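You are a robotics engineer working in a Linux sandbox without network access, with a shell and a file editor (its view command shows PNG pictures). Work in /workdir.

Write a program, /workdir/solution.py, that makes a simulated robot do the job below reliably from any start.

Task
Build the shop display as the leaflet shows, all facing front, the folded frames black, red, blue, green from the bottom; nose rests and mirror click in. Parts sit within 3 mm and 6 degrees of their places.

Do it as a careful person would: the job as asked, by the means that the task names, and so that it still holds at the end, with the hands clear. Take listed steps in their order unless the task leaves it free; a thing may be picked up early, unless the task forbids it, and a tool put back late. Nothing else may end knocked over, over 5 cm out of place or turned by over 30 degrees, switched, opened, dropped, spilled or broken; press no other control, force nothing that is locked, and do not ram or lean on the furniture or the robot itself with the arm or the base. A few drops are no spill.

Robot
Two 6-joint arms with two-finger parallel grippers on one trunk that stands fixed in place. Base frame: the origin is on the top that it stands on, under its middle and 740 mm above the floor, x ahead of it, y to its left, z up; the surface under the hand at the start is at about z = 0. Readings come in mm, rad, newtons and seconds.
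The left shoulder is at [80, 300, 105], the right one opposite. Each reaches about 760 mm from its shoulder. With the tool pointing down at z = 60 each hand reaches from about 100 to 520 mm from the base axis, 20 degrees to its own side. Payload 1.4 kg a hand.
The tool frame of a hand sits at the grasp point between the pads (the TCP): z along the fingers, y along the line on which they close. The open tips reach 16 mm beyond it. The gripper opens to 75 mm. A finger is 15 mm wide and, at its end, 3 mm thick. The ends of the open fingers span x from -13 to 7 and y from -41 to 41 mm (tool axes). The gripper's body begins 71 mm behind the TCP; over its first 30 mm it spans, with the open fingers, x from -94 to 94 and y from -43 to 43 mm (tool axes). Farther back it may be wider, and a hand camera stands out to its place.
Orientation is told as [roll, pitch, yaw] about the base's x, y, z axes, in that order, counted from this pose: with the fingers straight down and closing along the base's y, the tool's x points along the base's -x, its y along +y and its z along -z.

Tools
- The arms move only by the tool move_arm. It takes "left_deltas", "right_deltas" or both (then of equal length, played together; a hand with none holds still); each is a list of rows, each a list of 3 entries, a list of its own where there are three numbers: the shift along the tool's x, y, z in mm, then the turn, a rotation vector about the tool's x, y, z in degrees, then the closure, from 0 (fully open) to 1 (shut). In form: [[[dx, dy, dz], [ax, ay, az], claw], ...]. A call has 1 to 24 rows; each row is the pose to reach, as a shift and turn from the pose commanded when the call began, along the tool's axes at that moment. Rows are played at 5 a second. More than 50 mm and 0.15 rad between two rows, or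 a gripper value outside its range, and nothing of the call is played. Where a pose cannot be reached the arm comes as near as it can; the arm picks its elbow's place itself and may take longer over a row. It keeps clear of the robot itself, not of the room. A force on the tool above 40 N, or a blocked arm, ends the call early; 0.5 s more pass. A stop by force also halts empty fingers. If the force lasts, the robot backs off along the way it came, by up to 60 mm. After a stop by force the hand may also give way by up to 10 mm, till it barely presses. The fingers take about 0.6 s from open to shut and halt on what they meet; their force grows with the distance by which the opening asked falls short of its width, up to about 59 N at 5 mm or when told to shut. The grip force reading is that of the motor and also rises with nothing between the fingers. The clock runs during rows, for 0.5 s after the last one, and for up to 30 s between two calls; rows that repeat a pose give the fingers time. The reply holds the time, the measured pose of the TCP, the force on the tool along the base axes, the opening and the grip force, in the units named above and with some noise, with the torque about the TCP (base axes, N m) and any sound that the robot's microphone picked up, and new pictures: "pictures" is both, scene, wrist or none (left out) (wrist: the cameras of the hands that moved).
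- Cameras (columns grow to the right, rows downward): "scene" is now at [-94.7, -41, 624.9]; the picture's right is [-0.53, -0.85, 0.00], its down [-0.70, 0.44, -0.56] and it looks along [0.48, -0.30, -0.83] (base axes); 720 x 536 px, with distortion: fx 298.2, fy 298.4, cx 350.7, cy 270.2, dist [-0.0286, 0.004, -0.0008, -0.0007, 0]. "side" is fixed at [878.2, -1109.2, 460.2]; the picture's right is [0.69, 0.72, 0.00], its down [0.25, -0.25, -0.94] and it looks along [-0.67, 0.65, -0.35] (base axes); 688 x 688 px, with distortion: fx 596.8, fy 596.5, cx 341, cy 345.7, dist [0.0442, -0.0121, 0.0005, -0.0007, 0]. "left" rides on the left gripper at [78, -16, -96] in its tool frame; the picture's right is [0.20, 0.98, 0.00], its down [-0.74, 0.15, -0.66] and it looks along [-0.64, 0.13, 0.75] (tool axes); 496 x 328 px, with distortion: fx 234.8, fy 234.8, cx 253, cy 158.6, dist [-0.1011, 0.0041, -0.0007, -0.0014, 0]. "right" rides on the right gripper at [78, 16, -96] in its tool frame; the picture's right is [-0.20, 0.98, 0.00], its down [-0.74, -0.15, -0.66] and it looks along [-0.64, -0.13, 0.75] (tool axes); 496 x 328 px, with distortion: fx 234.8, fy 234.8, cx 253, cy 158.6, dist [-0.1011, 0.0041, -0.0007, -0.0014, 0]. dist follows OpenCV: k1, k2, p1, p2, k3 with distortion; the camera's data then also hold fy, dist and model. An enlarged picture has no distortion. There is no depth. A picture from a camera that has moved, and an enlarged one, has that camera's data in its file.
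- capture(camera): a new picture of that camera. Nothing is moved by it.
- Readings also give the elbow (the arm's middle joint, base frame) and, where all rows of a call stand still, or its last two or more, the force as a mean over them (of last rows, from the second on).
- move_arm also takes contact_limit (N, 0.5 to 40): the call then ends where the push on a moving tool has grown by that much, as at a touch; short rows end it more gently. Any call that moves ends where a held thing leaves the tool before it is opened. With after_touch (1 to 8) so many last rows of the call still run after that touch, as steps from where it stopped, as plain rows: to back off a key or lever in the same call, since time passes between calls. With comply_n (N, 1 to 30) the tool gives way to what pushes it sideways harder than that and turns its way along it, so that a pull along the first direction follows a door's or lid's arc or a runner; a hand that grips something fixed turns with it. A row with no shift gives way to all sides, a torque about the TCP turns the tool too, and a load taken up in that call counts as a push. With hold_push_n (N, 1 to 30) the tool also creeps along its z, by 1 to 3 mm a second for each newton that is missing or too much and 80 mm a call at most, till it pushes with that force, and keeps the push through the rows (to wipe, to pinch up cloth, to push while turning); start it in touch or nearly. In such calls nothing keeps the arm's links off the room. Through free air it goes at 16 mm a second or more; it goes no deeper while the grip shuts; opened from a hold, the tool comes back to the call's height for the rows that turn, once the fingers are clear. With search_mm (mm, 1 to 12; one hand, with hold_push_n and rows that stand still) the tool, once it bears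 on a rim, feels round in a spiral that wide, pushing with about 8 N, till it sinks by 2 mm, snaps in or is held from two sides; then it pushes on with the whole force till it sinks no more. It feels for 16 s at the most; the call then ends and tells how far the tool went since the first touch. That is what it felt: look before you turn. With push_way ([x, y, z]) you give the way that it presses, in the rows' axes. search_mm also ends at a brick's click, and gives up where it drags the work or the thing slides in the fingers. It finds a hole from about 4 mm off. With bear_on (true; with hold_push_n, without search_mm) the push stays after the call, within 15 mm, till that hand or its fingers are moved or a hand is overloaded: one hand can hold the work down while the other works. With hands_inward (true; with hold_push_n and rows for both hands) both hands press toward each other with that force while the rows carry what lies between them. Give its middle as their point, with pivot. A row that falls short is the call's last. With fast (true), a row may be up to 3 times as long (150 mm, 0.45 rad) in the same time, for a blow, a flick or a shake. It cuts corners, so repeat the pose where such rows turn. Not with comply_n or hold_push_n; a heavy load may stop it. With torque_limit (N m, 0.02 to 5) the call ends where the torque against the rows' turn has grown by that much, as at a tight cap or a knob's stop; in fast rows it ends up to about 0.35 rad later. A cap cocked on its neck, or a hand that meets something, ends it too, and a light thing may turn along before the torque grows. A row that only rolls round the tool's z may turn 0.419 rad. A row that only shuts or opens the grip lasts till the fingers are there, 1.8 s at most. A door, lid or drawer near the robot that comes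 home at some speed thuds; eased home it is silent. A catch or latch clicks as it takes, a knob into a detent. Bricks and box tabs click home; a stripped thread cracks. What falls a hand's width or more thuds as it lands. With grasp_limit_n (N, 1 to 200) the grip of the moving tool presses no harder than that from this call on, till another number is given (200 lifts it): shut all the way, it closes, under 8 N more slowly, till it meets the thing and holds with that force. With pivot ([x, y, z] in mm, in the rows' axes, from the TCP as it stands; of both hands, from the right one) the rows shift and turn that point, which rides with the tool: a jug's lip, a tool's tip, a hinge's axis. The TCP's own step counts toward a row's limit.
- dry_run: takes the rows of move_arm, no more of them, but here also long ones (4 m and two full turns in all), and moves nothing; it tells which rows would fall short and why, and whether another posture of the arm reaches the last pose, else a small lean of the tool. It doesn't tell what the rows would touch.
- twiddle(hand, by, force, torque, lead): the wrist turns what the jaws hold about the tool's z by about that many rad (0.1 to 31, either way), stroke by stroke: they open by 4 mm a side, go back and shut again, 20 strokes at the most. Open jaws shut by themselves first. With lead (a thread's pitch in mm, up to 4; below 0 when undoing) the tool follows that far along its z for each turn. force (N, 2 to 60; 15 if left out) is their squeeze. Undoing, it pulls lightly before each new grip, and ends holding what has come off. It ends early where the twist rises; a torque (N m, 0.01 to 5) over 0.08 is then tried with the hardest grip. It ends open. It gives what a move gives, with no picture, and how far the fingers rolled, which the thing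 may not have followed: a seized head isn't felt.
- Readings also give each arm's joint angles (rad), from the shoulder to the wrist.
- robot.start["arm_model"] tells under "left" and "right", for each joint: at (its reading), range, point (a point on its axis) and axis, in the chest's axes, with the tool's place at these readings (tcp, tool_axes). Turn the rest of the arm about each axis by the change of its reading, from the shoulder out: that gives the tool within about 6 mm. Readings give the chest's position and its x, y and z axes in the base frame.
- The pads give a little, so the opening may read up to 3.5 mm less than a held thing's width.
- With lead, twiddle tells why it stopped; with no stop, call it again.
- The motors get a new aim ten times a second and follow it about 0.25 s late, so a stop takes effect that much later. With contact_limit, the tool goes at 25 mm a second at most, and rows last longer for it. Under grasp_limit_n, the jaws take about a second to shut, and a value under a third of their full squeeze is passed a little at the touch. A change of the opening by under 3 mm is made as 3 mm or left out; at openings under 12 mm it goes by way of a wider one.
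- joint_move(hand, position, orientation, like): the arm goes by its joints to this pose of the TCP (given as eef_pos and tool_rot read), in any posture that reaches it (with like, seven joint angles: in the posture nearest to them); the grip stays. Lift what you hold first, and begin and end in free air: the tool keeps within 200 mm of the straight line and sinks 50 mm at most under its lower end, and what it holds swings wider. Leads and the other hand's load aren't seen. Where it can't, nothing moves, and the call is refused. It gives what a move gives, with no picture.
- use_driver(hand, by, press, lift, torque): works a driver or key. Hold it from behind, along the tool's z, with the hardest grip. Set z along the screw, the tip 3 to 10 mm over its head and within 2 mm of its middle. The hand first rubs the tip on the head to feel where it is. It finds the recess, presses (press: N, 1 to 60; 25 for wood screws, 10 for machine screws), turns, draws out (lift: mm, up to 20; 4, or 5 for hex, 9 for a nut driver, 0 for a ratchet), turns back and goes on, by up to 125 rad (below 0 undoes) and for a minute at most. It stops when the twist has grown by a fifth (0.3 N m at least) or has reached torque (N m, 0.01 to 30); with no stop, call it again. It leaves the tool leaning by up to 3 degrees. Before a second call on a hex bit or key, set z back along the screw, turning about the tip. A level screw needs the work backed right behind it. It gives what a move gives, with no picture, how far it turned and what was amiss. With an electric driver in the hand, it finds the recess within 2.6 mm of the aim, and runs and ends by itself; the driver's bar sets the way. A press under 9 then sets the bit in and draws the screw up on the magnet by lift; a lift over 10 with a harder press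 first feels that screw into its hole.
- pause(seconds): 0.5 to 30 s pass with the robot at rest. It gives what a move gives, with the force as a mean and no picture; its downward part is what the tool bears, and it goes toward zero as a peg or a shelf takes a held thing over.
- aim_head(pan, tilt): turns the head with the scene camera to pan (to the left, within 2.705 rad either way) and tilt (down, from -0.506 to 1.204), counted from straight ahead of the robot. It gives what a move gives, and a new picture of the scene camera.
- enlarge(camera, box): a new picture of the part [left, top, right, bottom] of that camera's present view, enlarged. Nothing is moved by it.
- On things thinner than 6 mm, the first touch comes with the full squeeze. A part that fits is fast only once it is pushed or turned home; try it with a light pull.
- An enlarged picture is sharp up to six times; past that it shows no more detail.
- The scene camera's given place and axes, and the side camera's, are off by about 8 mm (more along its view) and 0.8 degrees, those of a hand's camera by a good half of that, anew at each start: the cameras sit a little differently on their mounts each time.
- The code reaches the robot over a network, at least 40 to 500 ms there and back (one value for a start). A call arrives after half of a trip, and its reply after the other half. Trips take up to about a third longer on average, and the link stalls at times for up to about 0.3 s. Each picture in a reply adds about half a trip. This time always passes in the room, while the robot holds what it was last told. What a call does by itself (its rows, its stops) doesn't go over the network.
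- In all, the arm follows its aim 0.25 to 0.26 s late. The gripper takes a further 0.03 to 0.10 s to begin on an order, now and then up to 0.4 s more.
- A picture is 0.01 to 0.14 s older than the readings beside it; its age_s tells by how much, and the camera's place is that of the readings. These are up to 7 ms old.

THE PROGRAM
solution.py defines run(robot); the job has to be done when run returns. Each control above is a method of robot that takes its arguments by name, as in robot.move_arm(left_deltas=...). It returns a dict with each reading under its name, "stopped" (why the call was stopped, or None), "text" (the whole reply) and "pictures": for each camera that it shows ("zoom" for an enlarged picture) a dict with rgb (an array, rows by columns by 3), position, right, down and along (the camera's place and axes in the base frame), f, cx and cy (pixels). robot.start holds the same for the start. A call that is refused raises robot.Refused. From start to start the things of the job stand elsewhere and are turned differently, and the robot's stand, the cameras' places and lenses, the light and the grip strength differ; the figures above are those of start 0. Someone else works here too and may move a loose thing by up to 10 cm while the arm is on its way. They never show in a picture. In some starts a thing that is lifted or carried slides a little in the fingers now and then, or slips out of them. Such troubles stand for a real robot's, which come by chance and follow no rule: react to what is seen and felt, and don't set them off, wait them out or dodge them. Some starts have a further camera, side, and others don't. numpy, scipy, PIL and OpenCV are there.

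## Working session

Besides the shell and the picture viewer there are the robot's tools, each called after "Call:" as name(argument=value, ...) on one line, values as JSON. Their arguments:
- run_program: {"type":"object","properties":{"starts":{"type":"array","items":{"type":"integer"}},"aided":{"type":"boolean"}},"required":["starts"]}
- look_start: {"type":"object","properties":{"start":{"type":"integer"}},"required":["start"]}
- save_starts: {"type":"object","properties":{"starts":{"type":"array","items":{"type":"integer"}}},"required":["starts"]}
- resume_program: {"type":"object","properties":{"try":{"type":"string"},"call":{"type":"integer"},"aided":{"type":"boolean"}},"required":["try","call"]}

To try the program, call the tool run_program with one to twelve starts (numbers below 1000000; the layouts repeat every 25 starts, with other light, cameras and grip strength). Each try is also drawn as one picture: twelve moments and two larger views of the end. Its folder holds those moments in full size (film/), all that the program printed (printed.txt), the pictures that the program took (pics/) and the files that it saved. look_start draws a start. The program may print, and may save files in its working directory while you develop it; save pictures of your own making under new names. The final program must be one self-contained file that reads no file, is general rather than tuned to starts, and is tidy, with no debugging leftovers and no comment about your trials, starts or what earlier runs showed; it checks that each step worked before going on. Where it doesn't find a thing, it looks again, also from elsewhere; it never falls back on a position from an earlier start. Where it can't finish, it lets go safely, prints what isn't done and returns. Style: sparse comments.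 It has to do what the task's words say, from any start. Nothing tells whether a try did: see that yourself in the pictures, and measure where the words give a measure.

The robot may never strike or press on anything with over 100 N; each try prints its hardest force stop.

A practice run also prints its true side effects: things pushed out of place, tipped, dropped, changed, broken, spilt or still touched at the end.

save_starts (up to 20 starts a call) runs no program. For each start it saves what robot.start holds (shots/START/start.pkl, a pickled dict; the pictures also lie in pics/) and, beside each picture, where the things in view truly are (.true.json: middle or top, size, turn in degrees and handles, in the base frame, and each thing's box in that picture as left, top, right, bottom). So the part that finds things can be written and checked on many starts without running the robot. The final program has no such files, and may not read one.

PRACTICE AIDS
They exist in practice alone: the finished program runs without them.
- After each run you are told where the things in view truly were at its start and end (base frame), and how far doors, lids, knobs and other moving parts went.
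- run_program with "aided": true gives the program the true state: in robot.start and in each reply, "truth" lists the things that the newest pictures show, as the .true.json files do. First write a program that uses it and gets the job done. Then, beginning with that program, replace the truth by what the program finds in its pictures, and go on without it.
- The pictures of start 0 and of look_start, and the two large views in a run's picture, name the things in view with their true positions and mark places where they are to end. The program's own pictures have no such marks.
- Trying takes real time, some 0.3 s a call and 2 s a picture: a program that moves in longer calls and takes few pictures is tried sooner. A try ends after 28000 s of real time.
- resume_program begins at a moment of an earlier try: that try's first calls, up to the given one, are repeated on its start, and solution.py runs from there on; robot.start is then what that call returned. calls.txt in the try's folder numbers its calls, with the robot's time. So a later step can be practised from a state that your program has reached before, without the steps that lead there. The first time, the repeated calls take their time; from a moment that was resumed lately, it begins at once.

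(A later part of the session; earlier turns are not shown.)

```bash
cd /workdir && cat src/c_parts.py src/d_arm.py
```

```text
# ---------------------------------------------------------------- the parts (mm; x to the front, z up)

MIDDLE = -15.0
PANEL_Y = 83.0
RUN, RISE = 58.0, 30.0
SLAB = 5.5
REST_HOLES = (-75, -10, 55, 120)
FRAME_COLOURS = ('black', 'red', 'blue', 'green')


def around(c, size):
    return c - size / 2, c + size / 2


def peg(x, length, width, z0, z1, paint, chamfer=1.5):
    """Upright peg from z0 to its chamfered end at z1."""
    span, neck = around(x, length) + around(0, width), z1 - math.copysign(chamfer, z1 - z0)
    return [block(*span, z0, neck, paint), block(*span, neck, z1, paint, 0, chamfer)]


def plinth_shape():
    holes = [around(x, 30.8) + around(MIDDLE + y, 8.8) for x in (-85, 75) for y in (-PANEL_Y, PANEL_Y)]
    holes += [around(132, 4.8) + around(MIDDLE, 90.8), around(-90, 8.6) + around(100, 8.6)]
    floor = block(-145, 145, -120, 120, -20, -12, Paint((40, 28, 22), WALNUT.side))
    return Shape(pierced(-145, 145, -120, 120, -12, 0, holes, WALNUT) + [floor], [block(-145, 145, -120, 120, -20, 0, WALNUT)])


def shelf_shape():
    holes = [around(2, 16.8) + around(y, 8.8) for y in (-PANEL_Y, PANEL_Y)] + [around(12, 6.6) + around(0, 8.6)]
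    lips = [block(-22, -19, -96, 96, SLAB, 10.4, WHITE), block(19.2, 22, -96, 96, SLAB, 10.4, BRASS)]
    return Shape(pierced(-22, 22, -96, 96, 0, SLAB, holes, WHITE) + lips, [block(-22, 22, -96, 96, 0, SLAB, WHITE)] + lips)


def panel_shape():
    solids = [block(-127, -105, -4, 4, 0, 139, BEECH)]
    for k in range(4):
        top = 16 + k * RISE
        solids += [block(69 - k * RUN, 127 - k * RUN, -4, 4, 0, top, BEECH)] + peg(107.1 - k * RUN, 16, 8, top, top + 10.2, BEECH, 1.4)
    for s in (-1, 1):
        outline = [(-116 + s * x, z) for x, z in ((11, 139), (2.4, 139), (2.4, 160), (3.5, 161), (11, 161))]
        solids.append(prism(outline, 1, -4, 4, BEECH))
    return Shape(solids + peg(-73.5, 30, 8, 0, -12, BEECH) + peg(86.5, 30, 8, 0, -12, BEECH))


def rest_shape():
    half = [(10.5, 0), (9.5, 9), (5.6, 14.9), (2, 18)]
    return Shape([prism(half + [(-y, z) for y, z in half[::-1]], 0, -5.5, 5.5, BRASS)] + peg(0, 6, 8, 0, -5, BRASS, 1))


MIRROR_DISC = pose([-9.35, 0, 159.2], ry(-14))


def mirror_shape():
    c, n = MIRROR_DISC[:3, 3], MIRROR_DISC[:3, 0]
    stand = [rod([0, 0, 0], [0, 0, 5.8], 8.65, BRASS, 16), rod([0, 0, 0], [0, 0, 128], 3.8, BRASS, 12)]
    disc = [rod(c - 3.65 * n, c + 3.65 * n, (21, 34.8), BRASS, 24, (0, 0, 1)), rod(c, c + 3.8 * n, (19, 32.8), UNKNOWN, 12, (0, 0, 1))]
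    return Shape(stand + disc + peg(0, 8, 8, 0, -10, BRASS))


def board_shape(width, height, face):
    y = width / 2
    return Shape([block(-2, 2, -y, y, 0, height, WHITE), block(1, 2.05, 2 - y, y - 2, 2, height - 2, Paint(face, face))])


def holder_shape(length, width, height):
    return Shape([block(*around(0, length), *around(0, width), 0, height, WHITE)])


def strip_shape():
    holes = [around(x, 6.6) + around(0, 8.6) for x in REST_HOLES] + [around(-140, 8.6) + around(0, 8.6)]
    floor = block(-158, 158, -22, 22, 0, 3, Paint((70, 70, 66), WHITE.side))
    return Shape(pierced(-158, 158, -22, 22, 3, 13.3, holes, WHITE) + [floor], [block(-158, 158, -22, 22, 0, 13.3, WHITE)])


def frame_shape(half_width, half_height, squareness, bridge, top, side):
    """Folded spectacles; the origin lies under the bridge."""
    paint = Paint(top, side, creases=False)
    t = (np.arange(16) + 0.5) * math.pi / 8
    y, z = (np.sign(v) * np.abs(v) ** (2 / squareness) for v in (np.cos(t), np.sin(t)))
    y, z = 34.6 + half_width * y, 1.95 + half_height * (1 + z)
    inner, outer = 35.6 - half_width, 32.6 + half_width
    solids = tube([(0, -inner, bridge - 2), (1, -3, bridge), (1, 3, bridge), (0, inner, bridge - 2)], (1.95, 2.3), paint)
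    for s, fold in ((1, 8), (-1, 0)):
        hinge, along = np.array([-9.65, s * 66.1, 31.7]), rz(fold) @ [0, -s, 0] * [-1, 1, 1]
        solids += tube(np.c_[-y ** 2 / 910, s * y, z], (1.95, 2.3), paint, closed=True)
        solids += tube([(-4, s * outer, 31.7), (-5, s * 66.5, 31.7), hinge], (2, 2.2), paint, (0, 0, 1))
        solids += tube([hinge + d * along - [0, 0, drop] for d, drop in ((0, 0), (82, 0), (98, 7.2), (121, 29.6))], (2.6, 1.7), paint)
    halves = [(3.3, 13), (-2, 69), (-12, 69), (-19, 13)], [(3.3, -13), (-23, -13), (-28.5, -55), (-12, -69), (-2, -69)]
    return Shape(solids, [prism(half, 2, 0, 2 * half_height + 4, paint) for half in halves] + [block(-23, 3.3, -13, 13, 19, 36, paint)])


SHAPES = {
    'plinth': plinth_shape(), 'shelf': shelf_shape(), 'panel': panel_shape(), 'rest': rest_shape(), 'mirror': mirror_shape(),
    'header': board_shape(200, 70, (25, 35, 60)), 'plate': board_shape(90, 36, (75, 25, 22)),
    'rack': holder_shape(239, 88.6, 15.3), 'strip': strip_shape(),
    'header holder': holder_shape(28, 220, 13.3), 'plate holder': holder_shape(28, 120, 13.3),
    'black': frame_shape(25.7, 19.1, 3.9, 30.4, (55, 48, 45), (25, 22, 20)),
    'red': frame_shape(26.1, 17.5, 2.75, 28, (185, 35, 28), (100, 20, 15)),
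    'blue': frame_shape(24.7, 21, 2.1, 33, (50, 62, 150), (20, 25, 85)),
    'green': frame_shape(25.7, 19.1, 3.9, 30.4, (45, 112, 55), (18, 55, 28)),
}

KITS = {
    'plinth': [('plinth', 0, 0, 20)],
    'rack': [('rack', 0, 0, 0), ('panel', -2, 28, 16), ('panel', -2, -28, 16)],
    'strip': [('strip', 0, 0, 0), ('mirror', -140, 0, 13.3)] + [('rest', x, 0, 13.3) for x in REST_HOLES],
    'header': [('header holder', 0, 0, 0), ('header', 0, 0, 3)],
    'plate': [('plate holder', 0, 0, 0), ('plate', 0, 0, 3)],
}


# ---------------------------------------------------------------- the robot's own body

def finger_shape(s):
    """In the tool's axes, with the pad at y = 0."""
    cuts = ((16, -5.2, 6, 0.15, 3), (0.5, -17.6, 7, 0, 4.95), (-14.6, -30.8, 8.3, 0.85, 6.7), (-50, -63, 9.2, 2.75, 20.8))
    rings = [[(back, s * a, z), (front, s * a, z), (front, s * b, z), (back, s * b, z)] for z, back, front, a, b in cuts]
    root = block(-100, 9.3, *sorted((s * 2, s * 25)), -66, -50, UNKNOWN)
    heel = prism([(-50, -32), (-100, -47), (-100, -50), (-50, -50)], 1, *sorted((s * 2, s * 12)), UNKNOWN)
    return Shape([Solid(a, b, FINGER) for a, b in zip(rings, rings[1:])] + [root, heel])


def hand_shape(s):
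    return Shape([block(-98, 11, -43, 43, -82, -64, UNKNOWN), block(-98, -70, -15, 15, -106, -82, UNKNOWN),
                  rod([-44, 0, -82], [-44, 0, -190], 30, UNKNOWN, 8), rod([-20, 0, -122], [80, s * 16, -118], 5, UNKNOWN, 4),
                  rod([80, s * 16.4, -100], [96, s * 19.6, -119], 13, UNKNOWN, 4, (0, 1, 0))])


def link_shapes(base):
    """Shapes that ride on the first four joints, as they lie with the arm at REFERENCE."""
    def limb(*rods):
        return Shape([rod(base + p, base + q, r, UNKNOWN, 8) for p, q, r in rods])
    return [limb(([0, 0, 0], [0, 0, 70], 40), ([20, -45, 105], [20, 45, 105], 42)),
            limb(([20, 0, 105], [20, 0, 369], 34), ([20, -42, 369], [20, 42, 369], 40)),
            limb(([20, 0, 369], [50, 0, 440], 40), ([30, 0, 429], [265, 0, 429], 33)),
            limb(([265, -42, 429], [265, 42, 429], 40), ([339, 0, 460], [339, 0, 535], 38), ([265, 0, 440], [339, 0, 490], 30))]


# ---------------------------------------------------------------- the arms

FRICTION = np.array([8, 20, 17, 14, 11, 11]) * 1e-3
STIFFNESS = np.array([80, 80, 80, 10, 10, 10.0])
LEVERS = np.array([380, 380, 330, 200, 180, 100.0])
OPEN = 75.0
ROOM = 22.0


class Trouble(Exception):
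    """A step did not work out."""


class Hand(Node):
    """The true tool frame, from the joint readings and what has been learnt of their errors.

    The errors are, six each: the arm's footing, the joints' zeros, their give under gravity,
    the gripper's mount, and a remainder that holds for the present posture only.
    """

    COV = np.diag(np.concatenate([np.diag(spread(3, 1)), np.full(6, 0.03) ** 2, np.array([0.1, 1, 1.5, 8, 15, 0.1]) ** 2 * 1e-6,
                                  np.diag(spread(0.5, 0.2)), np.diag(spread(0.5, 0.15))]))

    def __init__(self, name, shape, chain):
        super().__init__(name, shape)
        self.chain, self.q = chain, chain.at
        self.errors = np.zeros(30)
        self.errors[12:18] = np.array([0, 0.5, 1, 10, 15, 0]) * 1e-3

    def weight(self, q):
        """Torque of gravity on each joint, in N m."""
        T, p, axes = self.chain.frames(q)
        mass = np.array([0, 1.2, 1, 0.4, 0.4, 0.7])[:, None]
        centres = np.array([p[0], (p[1] + p[2]) / 2, (p[2] + p[3]) / 2, p[4], p[5], apply(T, [-44, 0, -90])])
        moment = np.cumsum((mass * centres)[::-1], 0)[::-1] - np.cumsum(mass[::-1], 0)[::-1] * p
        return (np.cross(moment, [0, 0, -9.81e-3]) * axes).sum(1)

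    def bent(self, q):
        return q + self.errors[6:12] + self.errors[12:18] * self.weight(q)

    def footing(self):
        foot = self.chain.point[0]
        return pose(foot + self.errors[:3], rot(self.errors[3:6])) @ pose(-foot)

    def links(self, q):
        """True motion of the links, and the true tool frame, at these readings."""
        links = self.footing() @ self.chain.links(self.bent(q))
        return links, moved(links[5] @ self.chain.tool, self.errors[18:24] + self.errors[24:])

    def joints(self, goal, seed=None):
        """Readings at which the tool truly lies at the goal, and the miss."""
        q, miss = self.chain.solve(goal) if seed is None else (seed, 0)
        for most in (50, 3, 3):
            if miss < most:
                q, miss = self.chain.ik(goal @ inv(self.links(q)[1]) @ self.chain.fk(q), q)
        return q, miss

    def sensitivity(self):
        J = self.chain.jacobian(self.bent(self.q))[1]
        foot = np.eye(6)
        foot[:3, 3:] = np.cross(np.eye(3), self.T[:3, 3] - self.chain.point[0]).T
        local = np.kron(np.eye(2), self.T[:3, :3].T)
        return np.hstack([local @ foot, local @ J, local @ J * self.weight(self.q), np.eye(6), np.eye(6)])

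    def correct(self, step):
        self.errors = self.errors + step
        self.T = self.links(self.q)[1]


class Link(Node):
    def __init__(self, shape, hand, index):
        super().__init__('link', shape)
        self.hand, self.index, self.key = hand, index, None
        self.home = inv(hand.chain.links(REFERENCE)[index])

    def world(self):
        key = self.hand.q.tobytes() + self.hand.errors.tobytes()
        if key != self.key:
            self.key, self.T = key, self.hand.links(self.hand.q)[0][self.index] @ self.home
        return self.T


class Arm:
    """Plans and plays the motion of one arm. Postures are given as the joint readings to be reached."""

    def __init__(self, rig, side):
        start = rig.robot.start
        self.rig, self.side, self.belief = rig, side, rig.belief
        self.chain = Chain(start['arm_model'][side], np.array(start['chest position']))
        self.hand = Hand(side + ' hand', hand_shape(1 if side == 'right' else -1), self.chain)
        self.fingers = [Node('finger', finger_shape(s), parent=self.hand) for s in (1, -1)]
        self.links = [Link(shape, self.hand, k) for k, shape in enumerate(link_shapes(self.chain.point[0] * [1, 1, 0]))]
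        self.camera = Node(side, T=inv(self.pose_read(start)) @ camera_pose(start['pictures'][side]), parent=self.hand)
        self.belief.reset(self.hand, Hand.COV)
        self.belief.reset(self.camera, spread(4.5, 0.5))
        self.aim, self.sag = None, np.zeros(6)
        self.drag = np.tile(FRICTION, (2, 1))
        self.width, self.load, self.hold = OPEN, None, None
        self.read(start)

    @property
    def q(self):
        return self.hand.q

    def pose_read(self, reply):
        turn = Rotation.from_euler('xyz', reply[self.side + '_tool_rot']).as_matrix()
        return pose(reply[self.side + '_eef_pos'], turn @ DOWN)

    def read(self, reply):
        q = np.array(reply[self.side + '_joint angles'])[MOVING]
        T, J = self.chain.jacobian(q)
        weight = np.repeat([1 / 0.12, 1 / 8e-4], 3)
        J = J * weight[:, None]
        q = q + np.linalg.solve(J.T @ J + np.eye(6) / 6e-4 ** 2, J.T @ (gap(T, self.pose_read(reply)) * weight))
        keep = np.r_[np.ones(24), np.full(6, math.exp(-np.abs(q - self.q).max() / 0.4))]
        self.belief.fade(self.hand, keep, Hand.COV)
        self.hand.q = q
        self.hand.correct((keep - 1) * self.hand.errors)
        self.opening, self.force = reply[self.side + '_opening'], np.array(reply[self.side + '_wrist_force'])
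        for finger, s in zip(self.fingers, (1, -1)):
            finger.T = pose([0, s * self.opening / 2, 0])

    def bodies(self):
        return self.links + [self.hand] + self.fingers

    def outline(self, q, width, load=None):
        """Shapes and poses of the moving links, the hand and its load (shape, pose in the hand) in a posture."""
        links, T = self.hand.links(q)
        parts = [(link.shape, links[link.index] @ link.home) for link in self.links[1:]] + [(self.hand.shape, T)]
        parts += [(finger.shape, T @ pose([0, s * width / 2, 0])) for finger, s in zip(self.fingers, (1, -1))]
        return parts + ([(load[0], T @ load[1])] if load else [])

    # ------------------------------------------------------------ playing rows

    def sync(self):
        """Makes the commanded posture known, at the start and after a stop."""
        aim = np.clip(self.q + self.sag, self.chain.low + 0.005, self.chain.high - 0.005)
        T = self.chain.fk(aim)
        self.rig.call('joint_move', hand=self.side, position=T[:3, 3].tolist(), like=np.insert(aim, 2, 0).tolist(),
                      orientation=Rotation.from_matrix(T[:3, :3] @ DOWN).as_euler('xyz').tolist())
        self.aim = aim

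    def play(self, aims, **options):
        """Commands the postures, one a row."""
        if self.aim is None:
            self.sync()
        rows, last = [], self.aim
        for aim in np.clip(aims, self.chain.low + 0.002, self.chain.high - 0.002):
            step = gap(self.chain.fk(last), self.chain.fk(aim))
            n = int(max(np.linalg.norm(step[:3]) / 46, np.linalg.norm(step[3:]) / 0.14, np.abs(aim - last).max() / 0.2)) + 1
            rows += list(np.linspace(last, aim, n + 1)[1:])
            last = aim
        for part in np.array_split(rows, -(-len(rows) // 24)):
            steps = [step_of(self.chain.fk(self.aim), self.chain.fk(aim)) for aim in part]
            deltas = [[d[:3].tolist(), np.degrees(d[3:]).tolist(), 1 - self.width / OPEN] for d in steps]
            reply = self.rig.call('move_arm', **{self.side + '_deltas': deltas}, **options)
            self.aim = None if reply['stopped'] else part[-1]
            if reply['stopped']:
                raise Trouble(f"the {self.side} arm was stopped: {reply['stopped']}")

    def friction(self, q):
        """How far each joint's command must run ahead of it; the shoulder's grows with its load."""
        return FRICTION + np.eye(6)[1] * 1.25e-3 * (abs(self.hand.weight(q)[1]) - 9)

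    def lead(self, sign):
        """The like, as last felt here, for joints that turn with these signs."""
        return sign * np.where(sign > 0, *self.drag)

    def follow(self, path):
        """Runs through the postures, each joint commanded ahead by its friction, and ends at ease."""
        lead = np.tanh(np.diff(path, axis=0, prepend=[self.q]) / 4e-4) * [self.friction(q) for q in path]
        self.play(np.vstack([path + lead, path[-1] + lead[-1], path[-1]]) + self.sag)
        self.drag = np.tile(self.friction(self.q), (2, 1))

    def slide(self, goal, step=3):
        """Goes along a line to the goal; joints that hardly have to turn stay where friction holds them."""
        path = self.straight(goal, step)
        sign = np.sign(path[-1] - self.q) * (np.abs(path[-1] - self.q) > 3e-3)
        self.play(np.where(sign, path + [path[-1]] * 2, self.q) + self.lead(sign) + self.sag)

    def trim(self, goal, way, points, tolerance, dipping=False):
        """Draws a few joints back and brings them up again, till the tool's points lie as they would at the goal.

        Before a dip, it matters little where the shoulder stands.
        """
        for attempt in range(9):
            J = self.chain.jacobian(self.hand.bent(self.q))[1]
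            moves = np.array([np.c_[np.eye(3), np.cross(np.eye(3), p).T] for p in points @ goal[:3, :3].T])
            middle = moves.mean(0)
            weights = np.vstack([middle, *((moves - middle) * [[1], [1], [0.4]] / len(moves) ** 0.5), 14 * np.eye(3, 6, 3)])
            if dipping:
                along = unit(weights @ J[:, 1])
                weights -= 0.87 * np.outer(along, along @ weights)
            miss, A = weights @ gap(self.hand.T, goal), weights @ J
            if np.linalg.norm(miss) < tolerance * (1 + 0.08 * attempt):
                break
            plans = []
            for chosen in itertools.product((0, 1), repeat=6):
                if 0 < sum(chosen) < 4:
                    B = A * chosen
                    step = np.linalg.solve(B.T @ B + 100 * np.eye(6), B.T @ miss)
                    plans.append((np.sum((miss - B @ step) ** 2) + np.sum((1e-3 * B) ** 2), step, np.array(chosen)))
            _, step, chosen = min(plans, key=lambda plan: plan[0])
            inward = way @ middle @ J / np.linalg.norm(middle @ J, axis=0)
            sign, q = np.sign(np.where(np.abs(inward) > 0.3, inward, step)) * chosen, self.q + step
            back, ahead = q - sign * 5e-3 + 1.3 * self.lead(-sign), q + self.lead(sign)
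            self.play(np.array([back] * 3 + [ahead - sign * 4e-3] + [ahead] * 4) + self.sag)
            self.drag += 0.4 * np.clip(sign * (q - self.q), -0.01, 0.01) * [sign > 0, sign < 0]

    def dip(self, angle):
        """Lowers or lifts the arm by its shoulder alone, which strays least; it pushes a few newtons at the most."""
        sign = np.eye(6)[1] * np.sign(angle)
        goal, extra = self.q + sign * abs(angle), 0
        for _ in range(3):
            ramp = np.linspace(0, 1, 4)[[0, 1, 2, 3, 3, 3], None]
            self.play(self.q + sign * ((goal - self.q) @ sign * ramp + extra) + self.lead(sign) + self.sag)
            if (goal - self.q) @ sign < 3e-3:
                break
            extra += 5e-3

    def bearing(self, force, point):
        """How far the joints must be commanded beyond their place to push with a force at a point."""
        T, J = self.chain.jacobian(self.q)
        return J.T @ np.r_[force, np.cross(point - self.hand.T[:3, 3], force)] / 1000 / STIFFNESS

    def settle(self, q, size=2.0, n=6):
        """Rocks the joints into the middle of their friction, and learns how far they sag."""
        aims = [q + self.friction(q) * [1, 1, -1, 1, 1, 1] * a * (-1) ** k for k, a in enumerate(np.linspace(size, 0.9, n)) for _ in range(2)]
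        self.play(np.array(aims + [q] * 2) + self.sag)
        self.sag = self.sag + 0.6 * (q - self.q)

    def straight(self, goal, step):
        """Postures along the straight line to a pose."""
        d, q, path = gap(self.hand.T, goal), self.q, []
        n = int(max(np.linalg.norm(d[:3]), 200 * np.linalg.norm(d[3:])) / step) + 1
        for k in range(1, n + 1):
            q, miss = self.hand.joints(nudge(self.hand.T, d * k / n), q)
            if miss > 6:
                raise Trouble(f'the {self.side} arm cannot follow a line')
            path.append(q)
        return path

    def grip(self, width, force=None):
        self.width = min(max(width, 0), OPEN)
        self.play([self.q + self.sag] * (7 if force else 3), **({'grasp_limit_n': force} if force else {}))

    # ------------------------------------------------------------ planning

    def reached(self, poses):
        """Posture for the first of the poses that the joints reach with ease, else for the last."""
        for T in poses:
            q, miss = self.hand.joints(T)
            if miss < 0.5 and self.chain.margin(q) > 0.03:
                break
        return q

    def room(self, q, obstacles):
        load = self.load and (self.load.shape, self.load.T)
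        outline = self.outline(q, max(self.opening, self.width), load)
        return min(1.6 * distance(outline[:2], obstacles, ROOM + 3), distance(outline[2:], obstacles, ROOM + 18))

    def route(self, goal, obstacles, room):
        """Corners of a way to the goal with that much room, but for its ends: two trees grown till they meet."""
        def span(a, b):
            return np.linalg.norm((a - b) * LEVERS, axis=-1)

        def reach(a, b):
            """The farthest posture toward b that is come to freely."""
            done, length = 0, span(a, b)
            while done < length:
                q = a + (b - a) * done / length
                spare = self.room(q, obstacles) - min([room] + [there - 0.7 + 0.06 * span(q, end) for end, there in ends])
                if spare < 0:
                    return a + (b - a) * max(done - 20, 0) / length
                done += 7 + spare
            return b

        ends = [(q, self.room(q, obstacles)) for q in (self.q, goal)]
        if ends[1][1] < 0:
            raise Trouble(f'no room for the {self.side} arm where it is to go')
        trees, rng = [[[q]] for q in (self.q, goal)], np.random.default_rng(0)
        low, high = np.maximum(self.chain.low, [-3, -1.2, 0.2, -1, 0.4, -3]) + 0.03, np.minimum(self.chain.high, [3, 2, 2.7, 2, 2.7, 3]) - 0.03
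        for k in range(260):
            home, away = trees[k % 2], trees[1 - k % 2]
            q = root = home[0][0]
            if 0 < k < 13:
                T = self.chain.fk(root)
                back, up, ahead = ((0, 40, 0), (50, 0, 0), (0, 90, 0), (40, 40, 60), (0, 160, 0), (60, 0, 130))[(k - 1) // 2]
                q = np.clip(self.chain.ik(nudge(T, np.r_[[ahead, 0, up] - back * T[:3, 2], 0, 0, 0]), root)[0], low, high)
            elif k:
                q = root + (away[0][0] - root) * rng.uniform(0, 1) ** 2
                q = np.clip(q + rng.uniform(0.2, 1.3) * rng.normal([0, -0.2, 0, 0.15, 0, 0], [0.25, 0.3, 0.35, 0.3, 0.2, 0.2]), low, high)
            branch = min(home, key=lambda branch: span(branch[-1], q))
            q = reach(branch[-1], q)
            if k and span(q, branch[-1]) < 5:
                continue
            home.append(branch + [q])
            other = min(away, key=lambda branch: span(branch[-1], q))
            if reach(other[-1], q) is q:
                corners = (home[-1] + other[::-1])[::-1 if k % 2 else 1]
                way = [0]
                while way[-1] < len(corners) - 1:
                    later = range(len(corners) - 1, way[-1] + 1, -1)
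                    way.append(next((j for j in later if reach(corners[way[-1]], corners[j]) is corners[j]), way[-1] + 1))
                return [corners[j] for j in way]
        if room < 9:
            raise Trouble(f'no clear way for the {self.side} arm')
        return self.route(goal, obstacles, 0.6 * room)

    def travel(self, goal):
        """Goes to a posture, slowly where there is little room and at the corners."""
        obstacles = self.rig.obstacles(self)
        corners, path = self.route(goal, obstacles, ROOM), []
        for a, b in zip(corners, corners[1:]):
            length, done = np.linalg.norm((b - a) * LEVERS), 0
            while done < length:
                room = self.room(a + (b - a) * done / length, obstacles)
                done += min(6 + 1.2 * max(room, 0), 14 + 0.8 * done, 6 + 0.55 * (length - done))
                path.append(a + (b - a) * min(done / length, 1))
        if path:
            self.follow(path)
```

```bash
cd /workdir && cat src/e_rig.py
```

```text
# ---------------------------------------------------------------- seeing the bench

BENCH_AREA = np.array([[70, -830], [490, 230]])
POLE = Shape([rod([0, 0, 0], [0, 0, 60], 48, UNKNOWN, 8), rod([0, 0, 60], [-130, 0, 520], 25, UNKNOWN, 8)])
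BEHIND = Shape([prism([(90, 0), (-70, 270), (-250, 0)], 1, -1000, -430, UNKNOWN)])


def pixel_grid(low, high, step):
    return np.stack(np.meshgrid(np.arange(low[0], high[0], step), np.arange(low[1], high[1], step)), -1)


def balanced(view):
    """The picture, scaled so that the bench has its usual colour."""
    rgb = view.smooth[::3, ::3].reshape(-1, 3)
    green = rgb[(rgb[:, 1] > 1.3 * rgb[:, 0]) & (rgb[:, 1] > rgb[:, 2])]
    return view.smooth * (BENCH.top / np.median(green, axis=0) if len(green) else 1)


def frame_colour(view, frame, bodies):
    """Name of the colour that the view shows on the frame."""
    uv = view.project(apply(frame.world(), frame.shape.corners))[0]
    low, high = np.clip([uv.min(0), uv.max(0) + 1], 0, view.size).astype(int)
    grid = pixel_grid(low, high, max(int((high - low).max()) // 160, 1))
    own = trace(bodies, view.camera.world()[:3, 3], view.rays(grid.reshape(-1, 2)))[1] == bodies.index(frame)
    core = cv2.erode(own.reshape(grid.shape[:2]).astype(np.uint8), np.ones((3, 3))) > 0
    if core.sum() < 20:
        return None
    r, g, b = np.log(balanced(view)[grid[core][:, 1], grid[core][:, 0]] + 4).T
    red, blue = np.median(r - g), np.median(b - g)
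    return 'red' if red > 0.25 else 'blue' if blue > 0.15 else 'black' if red + blue > -1.05 else 'green'


class Finder:
    """Proposes places on the bench for groups of bodies, by how their colours match some views."""

    CELL = 90
    SHIFTS = pixel_grid((-45, -45), (45, 45), 4.5).reshape(-1, 2)

    def __init__(self, views, known):
        self.views, self.maps, self.tones, self.bare = views, {}, {}, {}
        known = [Node(body.name, body.shape.hull, body.world()) for body in known]
        for view in views:
            self.tones[view] = tone(balanced(view)).astype(np.float32)
            grid = pixel_grid((0, 0), view.size, 4)
            bare = trace(known, view.camera.world()[:3, 3], view.rays(grid.reshape(-1, 2)))[1].reshape(grid.shape[:2]) < 0
            bare = cv2.erode(cv2.resize(bare.astype(np.float32), tuple((view.size - 2).tolist())), np.ones((3, 3)))
            self.bare[view] = np.pad(bare, 1)

    def likeness(self, view, colour):
        key = view, *np.round(tone(colour) * 5)
        if key not in self.maps:
            d = self.tones[view] - tone(colour).astype(np.float32)
            level = d.mean(-1)
            self.maps[key] = np.exp(-((d - level[..., None]) ** 2).sum(-1) / 0.04 - level ** 2 / 0.3) * self.bare[view]
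        return self.maps[key]

    def strokes(self, view):
        """Where the view shows thin dark things."""
        if view not in self.maps:
            green = self.tones[view][..., 1]
            size = int(8 * view.f[0] / view.camera.world()[2, 3]) | 1
            depth = cv2.morphologyEx(green, cv2.MORPH_BLACKHAT, cv2.getStructuringElement(cv2.MORPH_ELLIPSE, (size, size)))
            self.maps[view] = cv2.GaussianBlur(np.clip(depth / 0.2 - 0.3, 0, 1.6), (0, 0), size / 10) * self.bare[view]
        return self.maps[view]

    def scores(self, view, points, colours, thin):
        """For every shift of the points, how much more they fall on their colours than on the bench."""
        uv = view.project(points + np.eye(3, k=-1)[:, None])[0].astype(np.float32)
        uv = uv[0] + np.tensordot(self.SHIFTS.astype(np.float32), uv[1:] - uv[0], 1)
        if thin:
            return view.read(uv, self.strokes(view)).mean(1)
        total, keys = -view.read(uv, self.likeness(view, BENCH.top)).sum(1), np.round(tone(colours) * 5) @ [1, 100, 10000]
        for key, i in zip(*np.unique(keys, return_index=True)):
            total += view.read(uv[:, keys == key], self.likeness(view, colours[i])).sum(1)
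        return total / len(points)

    def exposure(self, view, points):
        """How well the view shows these points."""
        clear = view.read(view.project(points[None])[0], self.bare[view])[0] * view.inside(points)
        return clear.mean() + 0.2 * view.inside(points, 25).mean()

    def best(self, bodies, centre, yaw):
        """Best score and pose of the bodies' common root within one cell, at one turn."""
        root = bodies[0].line()[-1]
        root.T = pose(centre, rz(yaw))
        corners = np.vstack([apply(body.world(), body.shape.corners) for body in bodies])
        view = max(self.views, key=lambda view: self.exposure(view, corners))
        uv, z = view.project(corners)
        if z.min() < 30 or not view.inside(corners).any():
            return 0, root.T, view
        pitch, eye = np.ptp(uv, axis=0).prod() ** 0.5 / 36, view.camera.world()[:3, 3]
        grid = pixel_grid(uv.min(0) - 3 * pitch, uv.max(0) + 3 * pitch, pitch)
        rays = view.rays(grid.reshape(-1, 2))
        depth, which, colour = trace(bodies, eye, rays)[:3]
        own = (which >= 0).reshape(grid.shape[:2]).astype(np.uint8)
        on, off = (k[np.linspace(0, len(k) - 1, 80).astype(int)] for k in map(np.flatnonzero, (own, cv2.dilate(own, np.ones((5, 5))) > own)))
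        points, thin = eye + rays * depth[:, None], bodies[0].name in FRAME_COLOURS
        scores = self.scores(view, points[on], colour[on], thin)
        scores -= self.scores(view, points[off], np.tile(np.median(colour[on], 0), (80, 1)), thin)
        return scores.max(), pose(centre + np.r_[self.SHIFTS[scores.argmax()], 0], rz(yaw)), view

    def guesses(self, bodies, turn):
        """Distinct (score, pose, view), best first, with the root turned by up to so many degrees either way."""
        size = max(body.shape.radius for body in bodies)
        cells = pixel_grid(*(BENCH_AREA + self.CELL / 2), self.CELL).reshape(-1, 2) @ np.eye(2, 3)
        rough, fine = (np.outer(np.arange(0, turn, step), [1, -1]).ravel()[1:] for step in (22, min(400 / size, 6)))
        cells = sorted(cells, key=lambda c: -max(self.best(bodies, c, yaw)[0] for yaw in rough))[:8]
        guesses = []
        for guess in sorted((self.best(bodies, c, yaw) for c in cells for yaw in fine), key=lambda g: -g[0]):
            if all(np.linalg.norm(gap(guess[1], g[1]) * [1, 1, 1, 0, 0, 40]) > 22 for g in guesses):
                guesses.append(guess)
        return guesses


class Rig:
    """The robot, and what it believes about the things on the bench."""

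    def __init__(self, robot):
        self.robot, self.belief, self.things, self.heard = robot, Belief(), [], ''
        self.right, self.left = self.arms = Arm(self, 'right'), Arm(self, 'left')
        pictures = robot.start['pictures']
        self.head = Node('scene', T=camera_pose(pictures['scene']))
        self.belief.reset(self.head, spread([8, 8, 14], 0.9))
        self.wide = {camera: View(pictures[camera.name], camera) for camera in (self.head, self.right.camera, self.left.camera)}
        for arm in self.arms:
            self.learn([self.wide[arm.camera]], arm.fingers)

    def call(self, name, **arguments):
        reply = getattr(self.robot, name)(**arguments)
        self.heard += str(reply.get('heard', ''))
        if 'right_eef_pos' in reply:
            for arm in self.arms:
                arm.read(reply)
        return reply

    def bodies(self):
        return self.things + self.right.bodies() + self.left.bodies()

    def obstacles(self, arm, but=()):
        bodies = [b for b in self.bodies() if b not in but and b not in arm.links and arm.hand not in b.line()]
        return [body.placed() for body in bodies] + [(POLE, np.eye(4)), (BEHIND, np.eye(4))]

    def picture(self, camera, points=None, most=6.0):
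        """A view from the camera, enlarged as far as the points allow."""
        wide = self.wide[camera]
        if points is not None:
            uv, z = wide.project(np.array(points))
            uv = np.clip(uv[z > 15], 0, wide.size)
            if len(uv):
                half = wide.size / 2 * np.clip((np.ptp(uv, axis=0) / wide.size).max() + 0.04, 1 / most, 1)
                centre = np.clip((uv.min(0) + uv.max(0)) / 2, half, wide.size - half)
                box = np.r_[centre - half, centre + half].astype(int).tolist()
                return View(self.call('enlarge', camera=camera.name, box=box)['pictures']['zoom'], camera)
        return View(self.call('capture', camera=camera.name)['pictures'][camera.name], camera)

    def survey(self):
        """Overlapping views of the whole bench from the head."""
        (x0, y0), (x1, y1) = BENCH_AREA
        bands = np.linspace(y0, y1 - 520, 3)
        return [self.picture(self.head, [(x, y + dy, 0) for x in (x0, x1) for dy in (0, 520)]) for y in bands]

    def match(self, views, shown, wide=False):
        """Fit of the shown bodies to the views; it moves them till it is accepted or undone."""
        bodies = self.bodies()
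        fit = self.belief.fit(views, bodies + [body for body in shown if body not in bodies], shown)
        if wide:
            fit.search()
        fit.refine(8)
        fit.refine(4)
        return fit

    def look(self, arm, focus, points=None):
        """Learns from the hand's and the head's view of the focus and its surroundings; returns the fit."""
        points = np.vstack([apply(body.world(), body.shape.hull.corners) for body in focus]) if points is None else points
        middle, size = points.mean(0), np.ptp(points, axis=0).max()
        self.call('pause', seconds=0.5)
        views = [self.picture(self.head, np.vstack([points, middle + 55 * np.vstack([np.eye(3), -np.eye(3)])]))]
        if arm:
            views.append(self.picture(arm.camera))
            if size < 150:
                views.append(self.picture(arm.camera, points, 2.5))
        return self.learn(views, [b for b in self.things if b in focus or np.linalg.norm(b.world()[:3, 3] - middle) < 330])

    def learn(self, views, shown):
        """Accepts the fit of those bodies that the views bear out."""
        fit = first = self.match(views, shown, wide=True)
        doubtful = [body for body in shown if fit.laid(body) > 10 and fit.firmness(body) < 0.35]
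        if doubtful:
            fit.undo()
            fit = self.match(views, [body for body in shown if body not in doubtful], wide=True)
            fit.support.update({body: first.support[body] for body in doubtful})
        if fit.share() > 0.5:
            self.belief.accept(fit)
        else:
            fit.undo()
            fit.support = {}
        return fit

    def find(self, bodies, views, turn):
        """Searches the views for bodies that ride on one root; tells whether it has put them where they are."""
        root, kind = bodies[0].line()[-1], bodies[0].name
        known = [body for body in self.bodies() if body not in bodies]
        others = [thing.placed() for thing in self.things if thing not in bodies]
        trials, thin = [], kind in FRAME_COLOURS
        for score, T, view in Finder(views, known).guesses(bodies, turn)[:6 if thin else 3]:
            if score < (0.06 if thin else 0.15) or any(trial[0] > 1 for trial in trials):
                break
            root.T = T
            if thin:
                view = self.picture(view.camera, apply(T, bodies[0].shape.hull.corners * 1.2), 4)
            self.belief.reset(root, spread([5, 5, 0.2], [0.15, 0.15, 4]))
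            fit = self.match([view], bodies, wide=True)
            clear = distance([(body.shape, pose([0, 0, 3]) @ body.world()) for body in bodies], others, 1) > (-6 if thin else 0)
            if fit.share() > 0.6 and clear and (not thin or frame_colour(view, bodies[0], fit.bodies) == kind):
                trials.append((fit.share() + score / 2 + 0.2 * thin, T, view))
            fit.undo()
        if trials:
            _, root.T, view = max(trials, key=lambda trial: trial[0])
            rough = self.match([view], bodies, wide=True)
            found = [node.T for node in rough.free]
            rough.undo()
            self.belief.loosen(root, spread([60, 60, 0], [0, 0, 20]))
            fit = self.belief.fit([view], rough.bodies, bodies)
            for node, T in zip(fit.free, found):
                node.T = T
            fit.refine(4)
            self.belief.accept(fit)
        return bool(trials)
```

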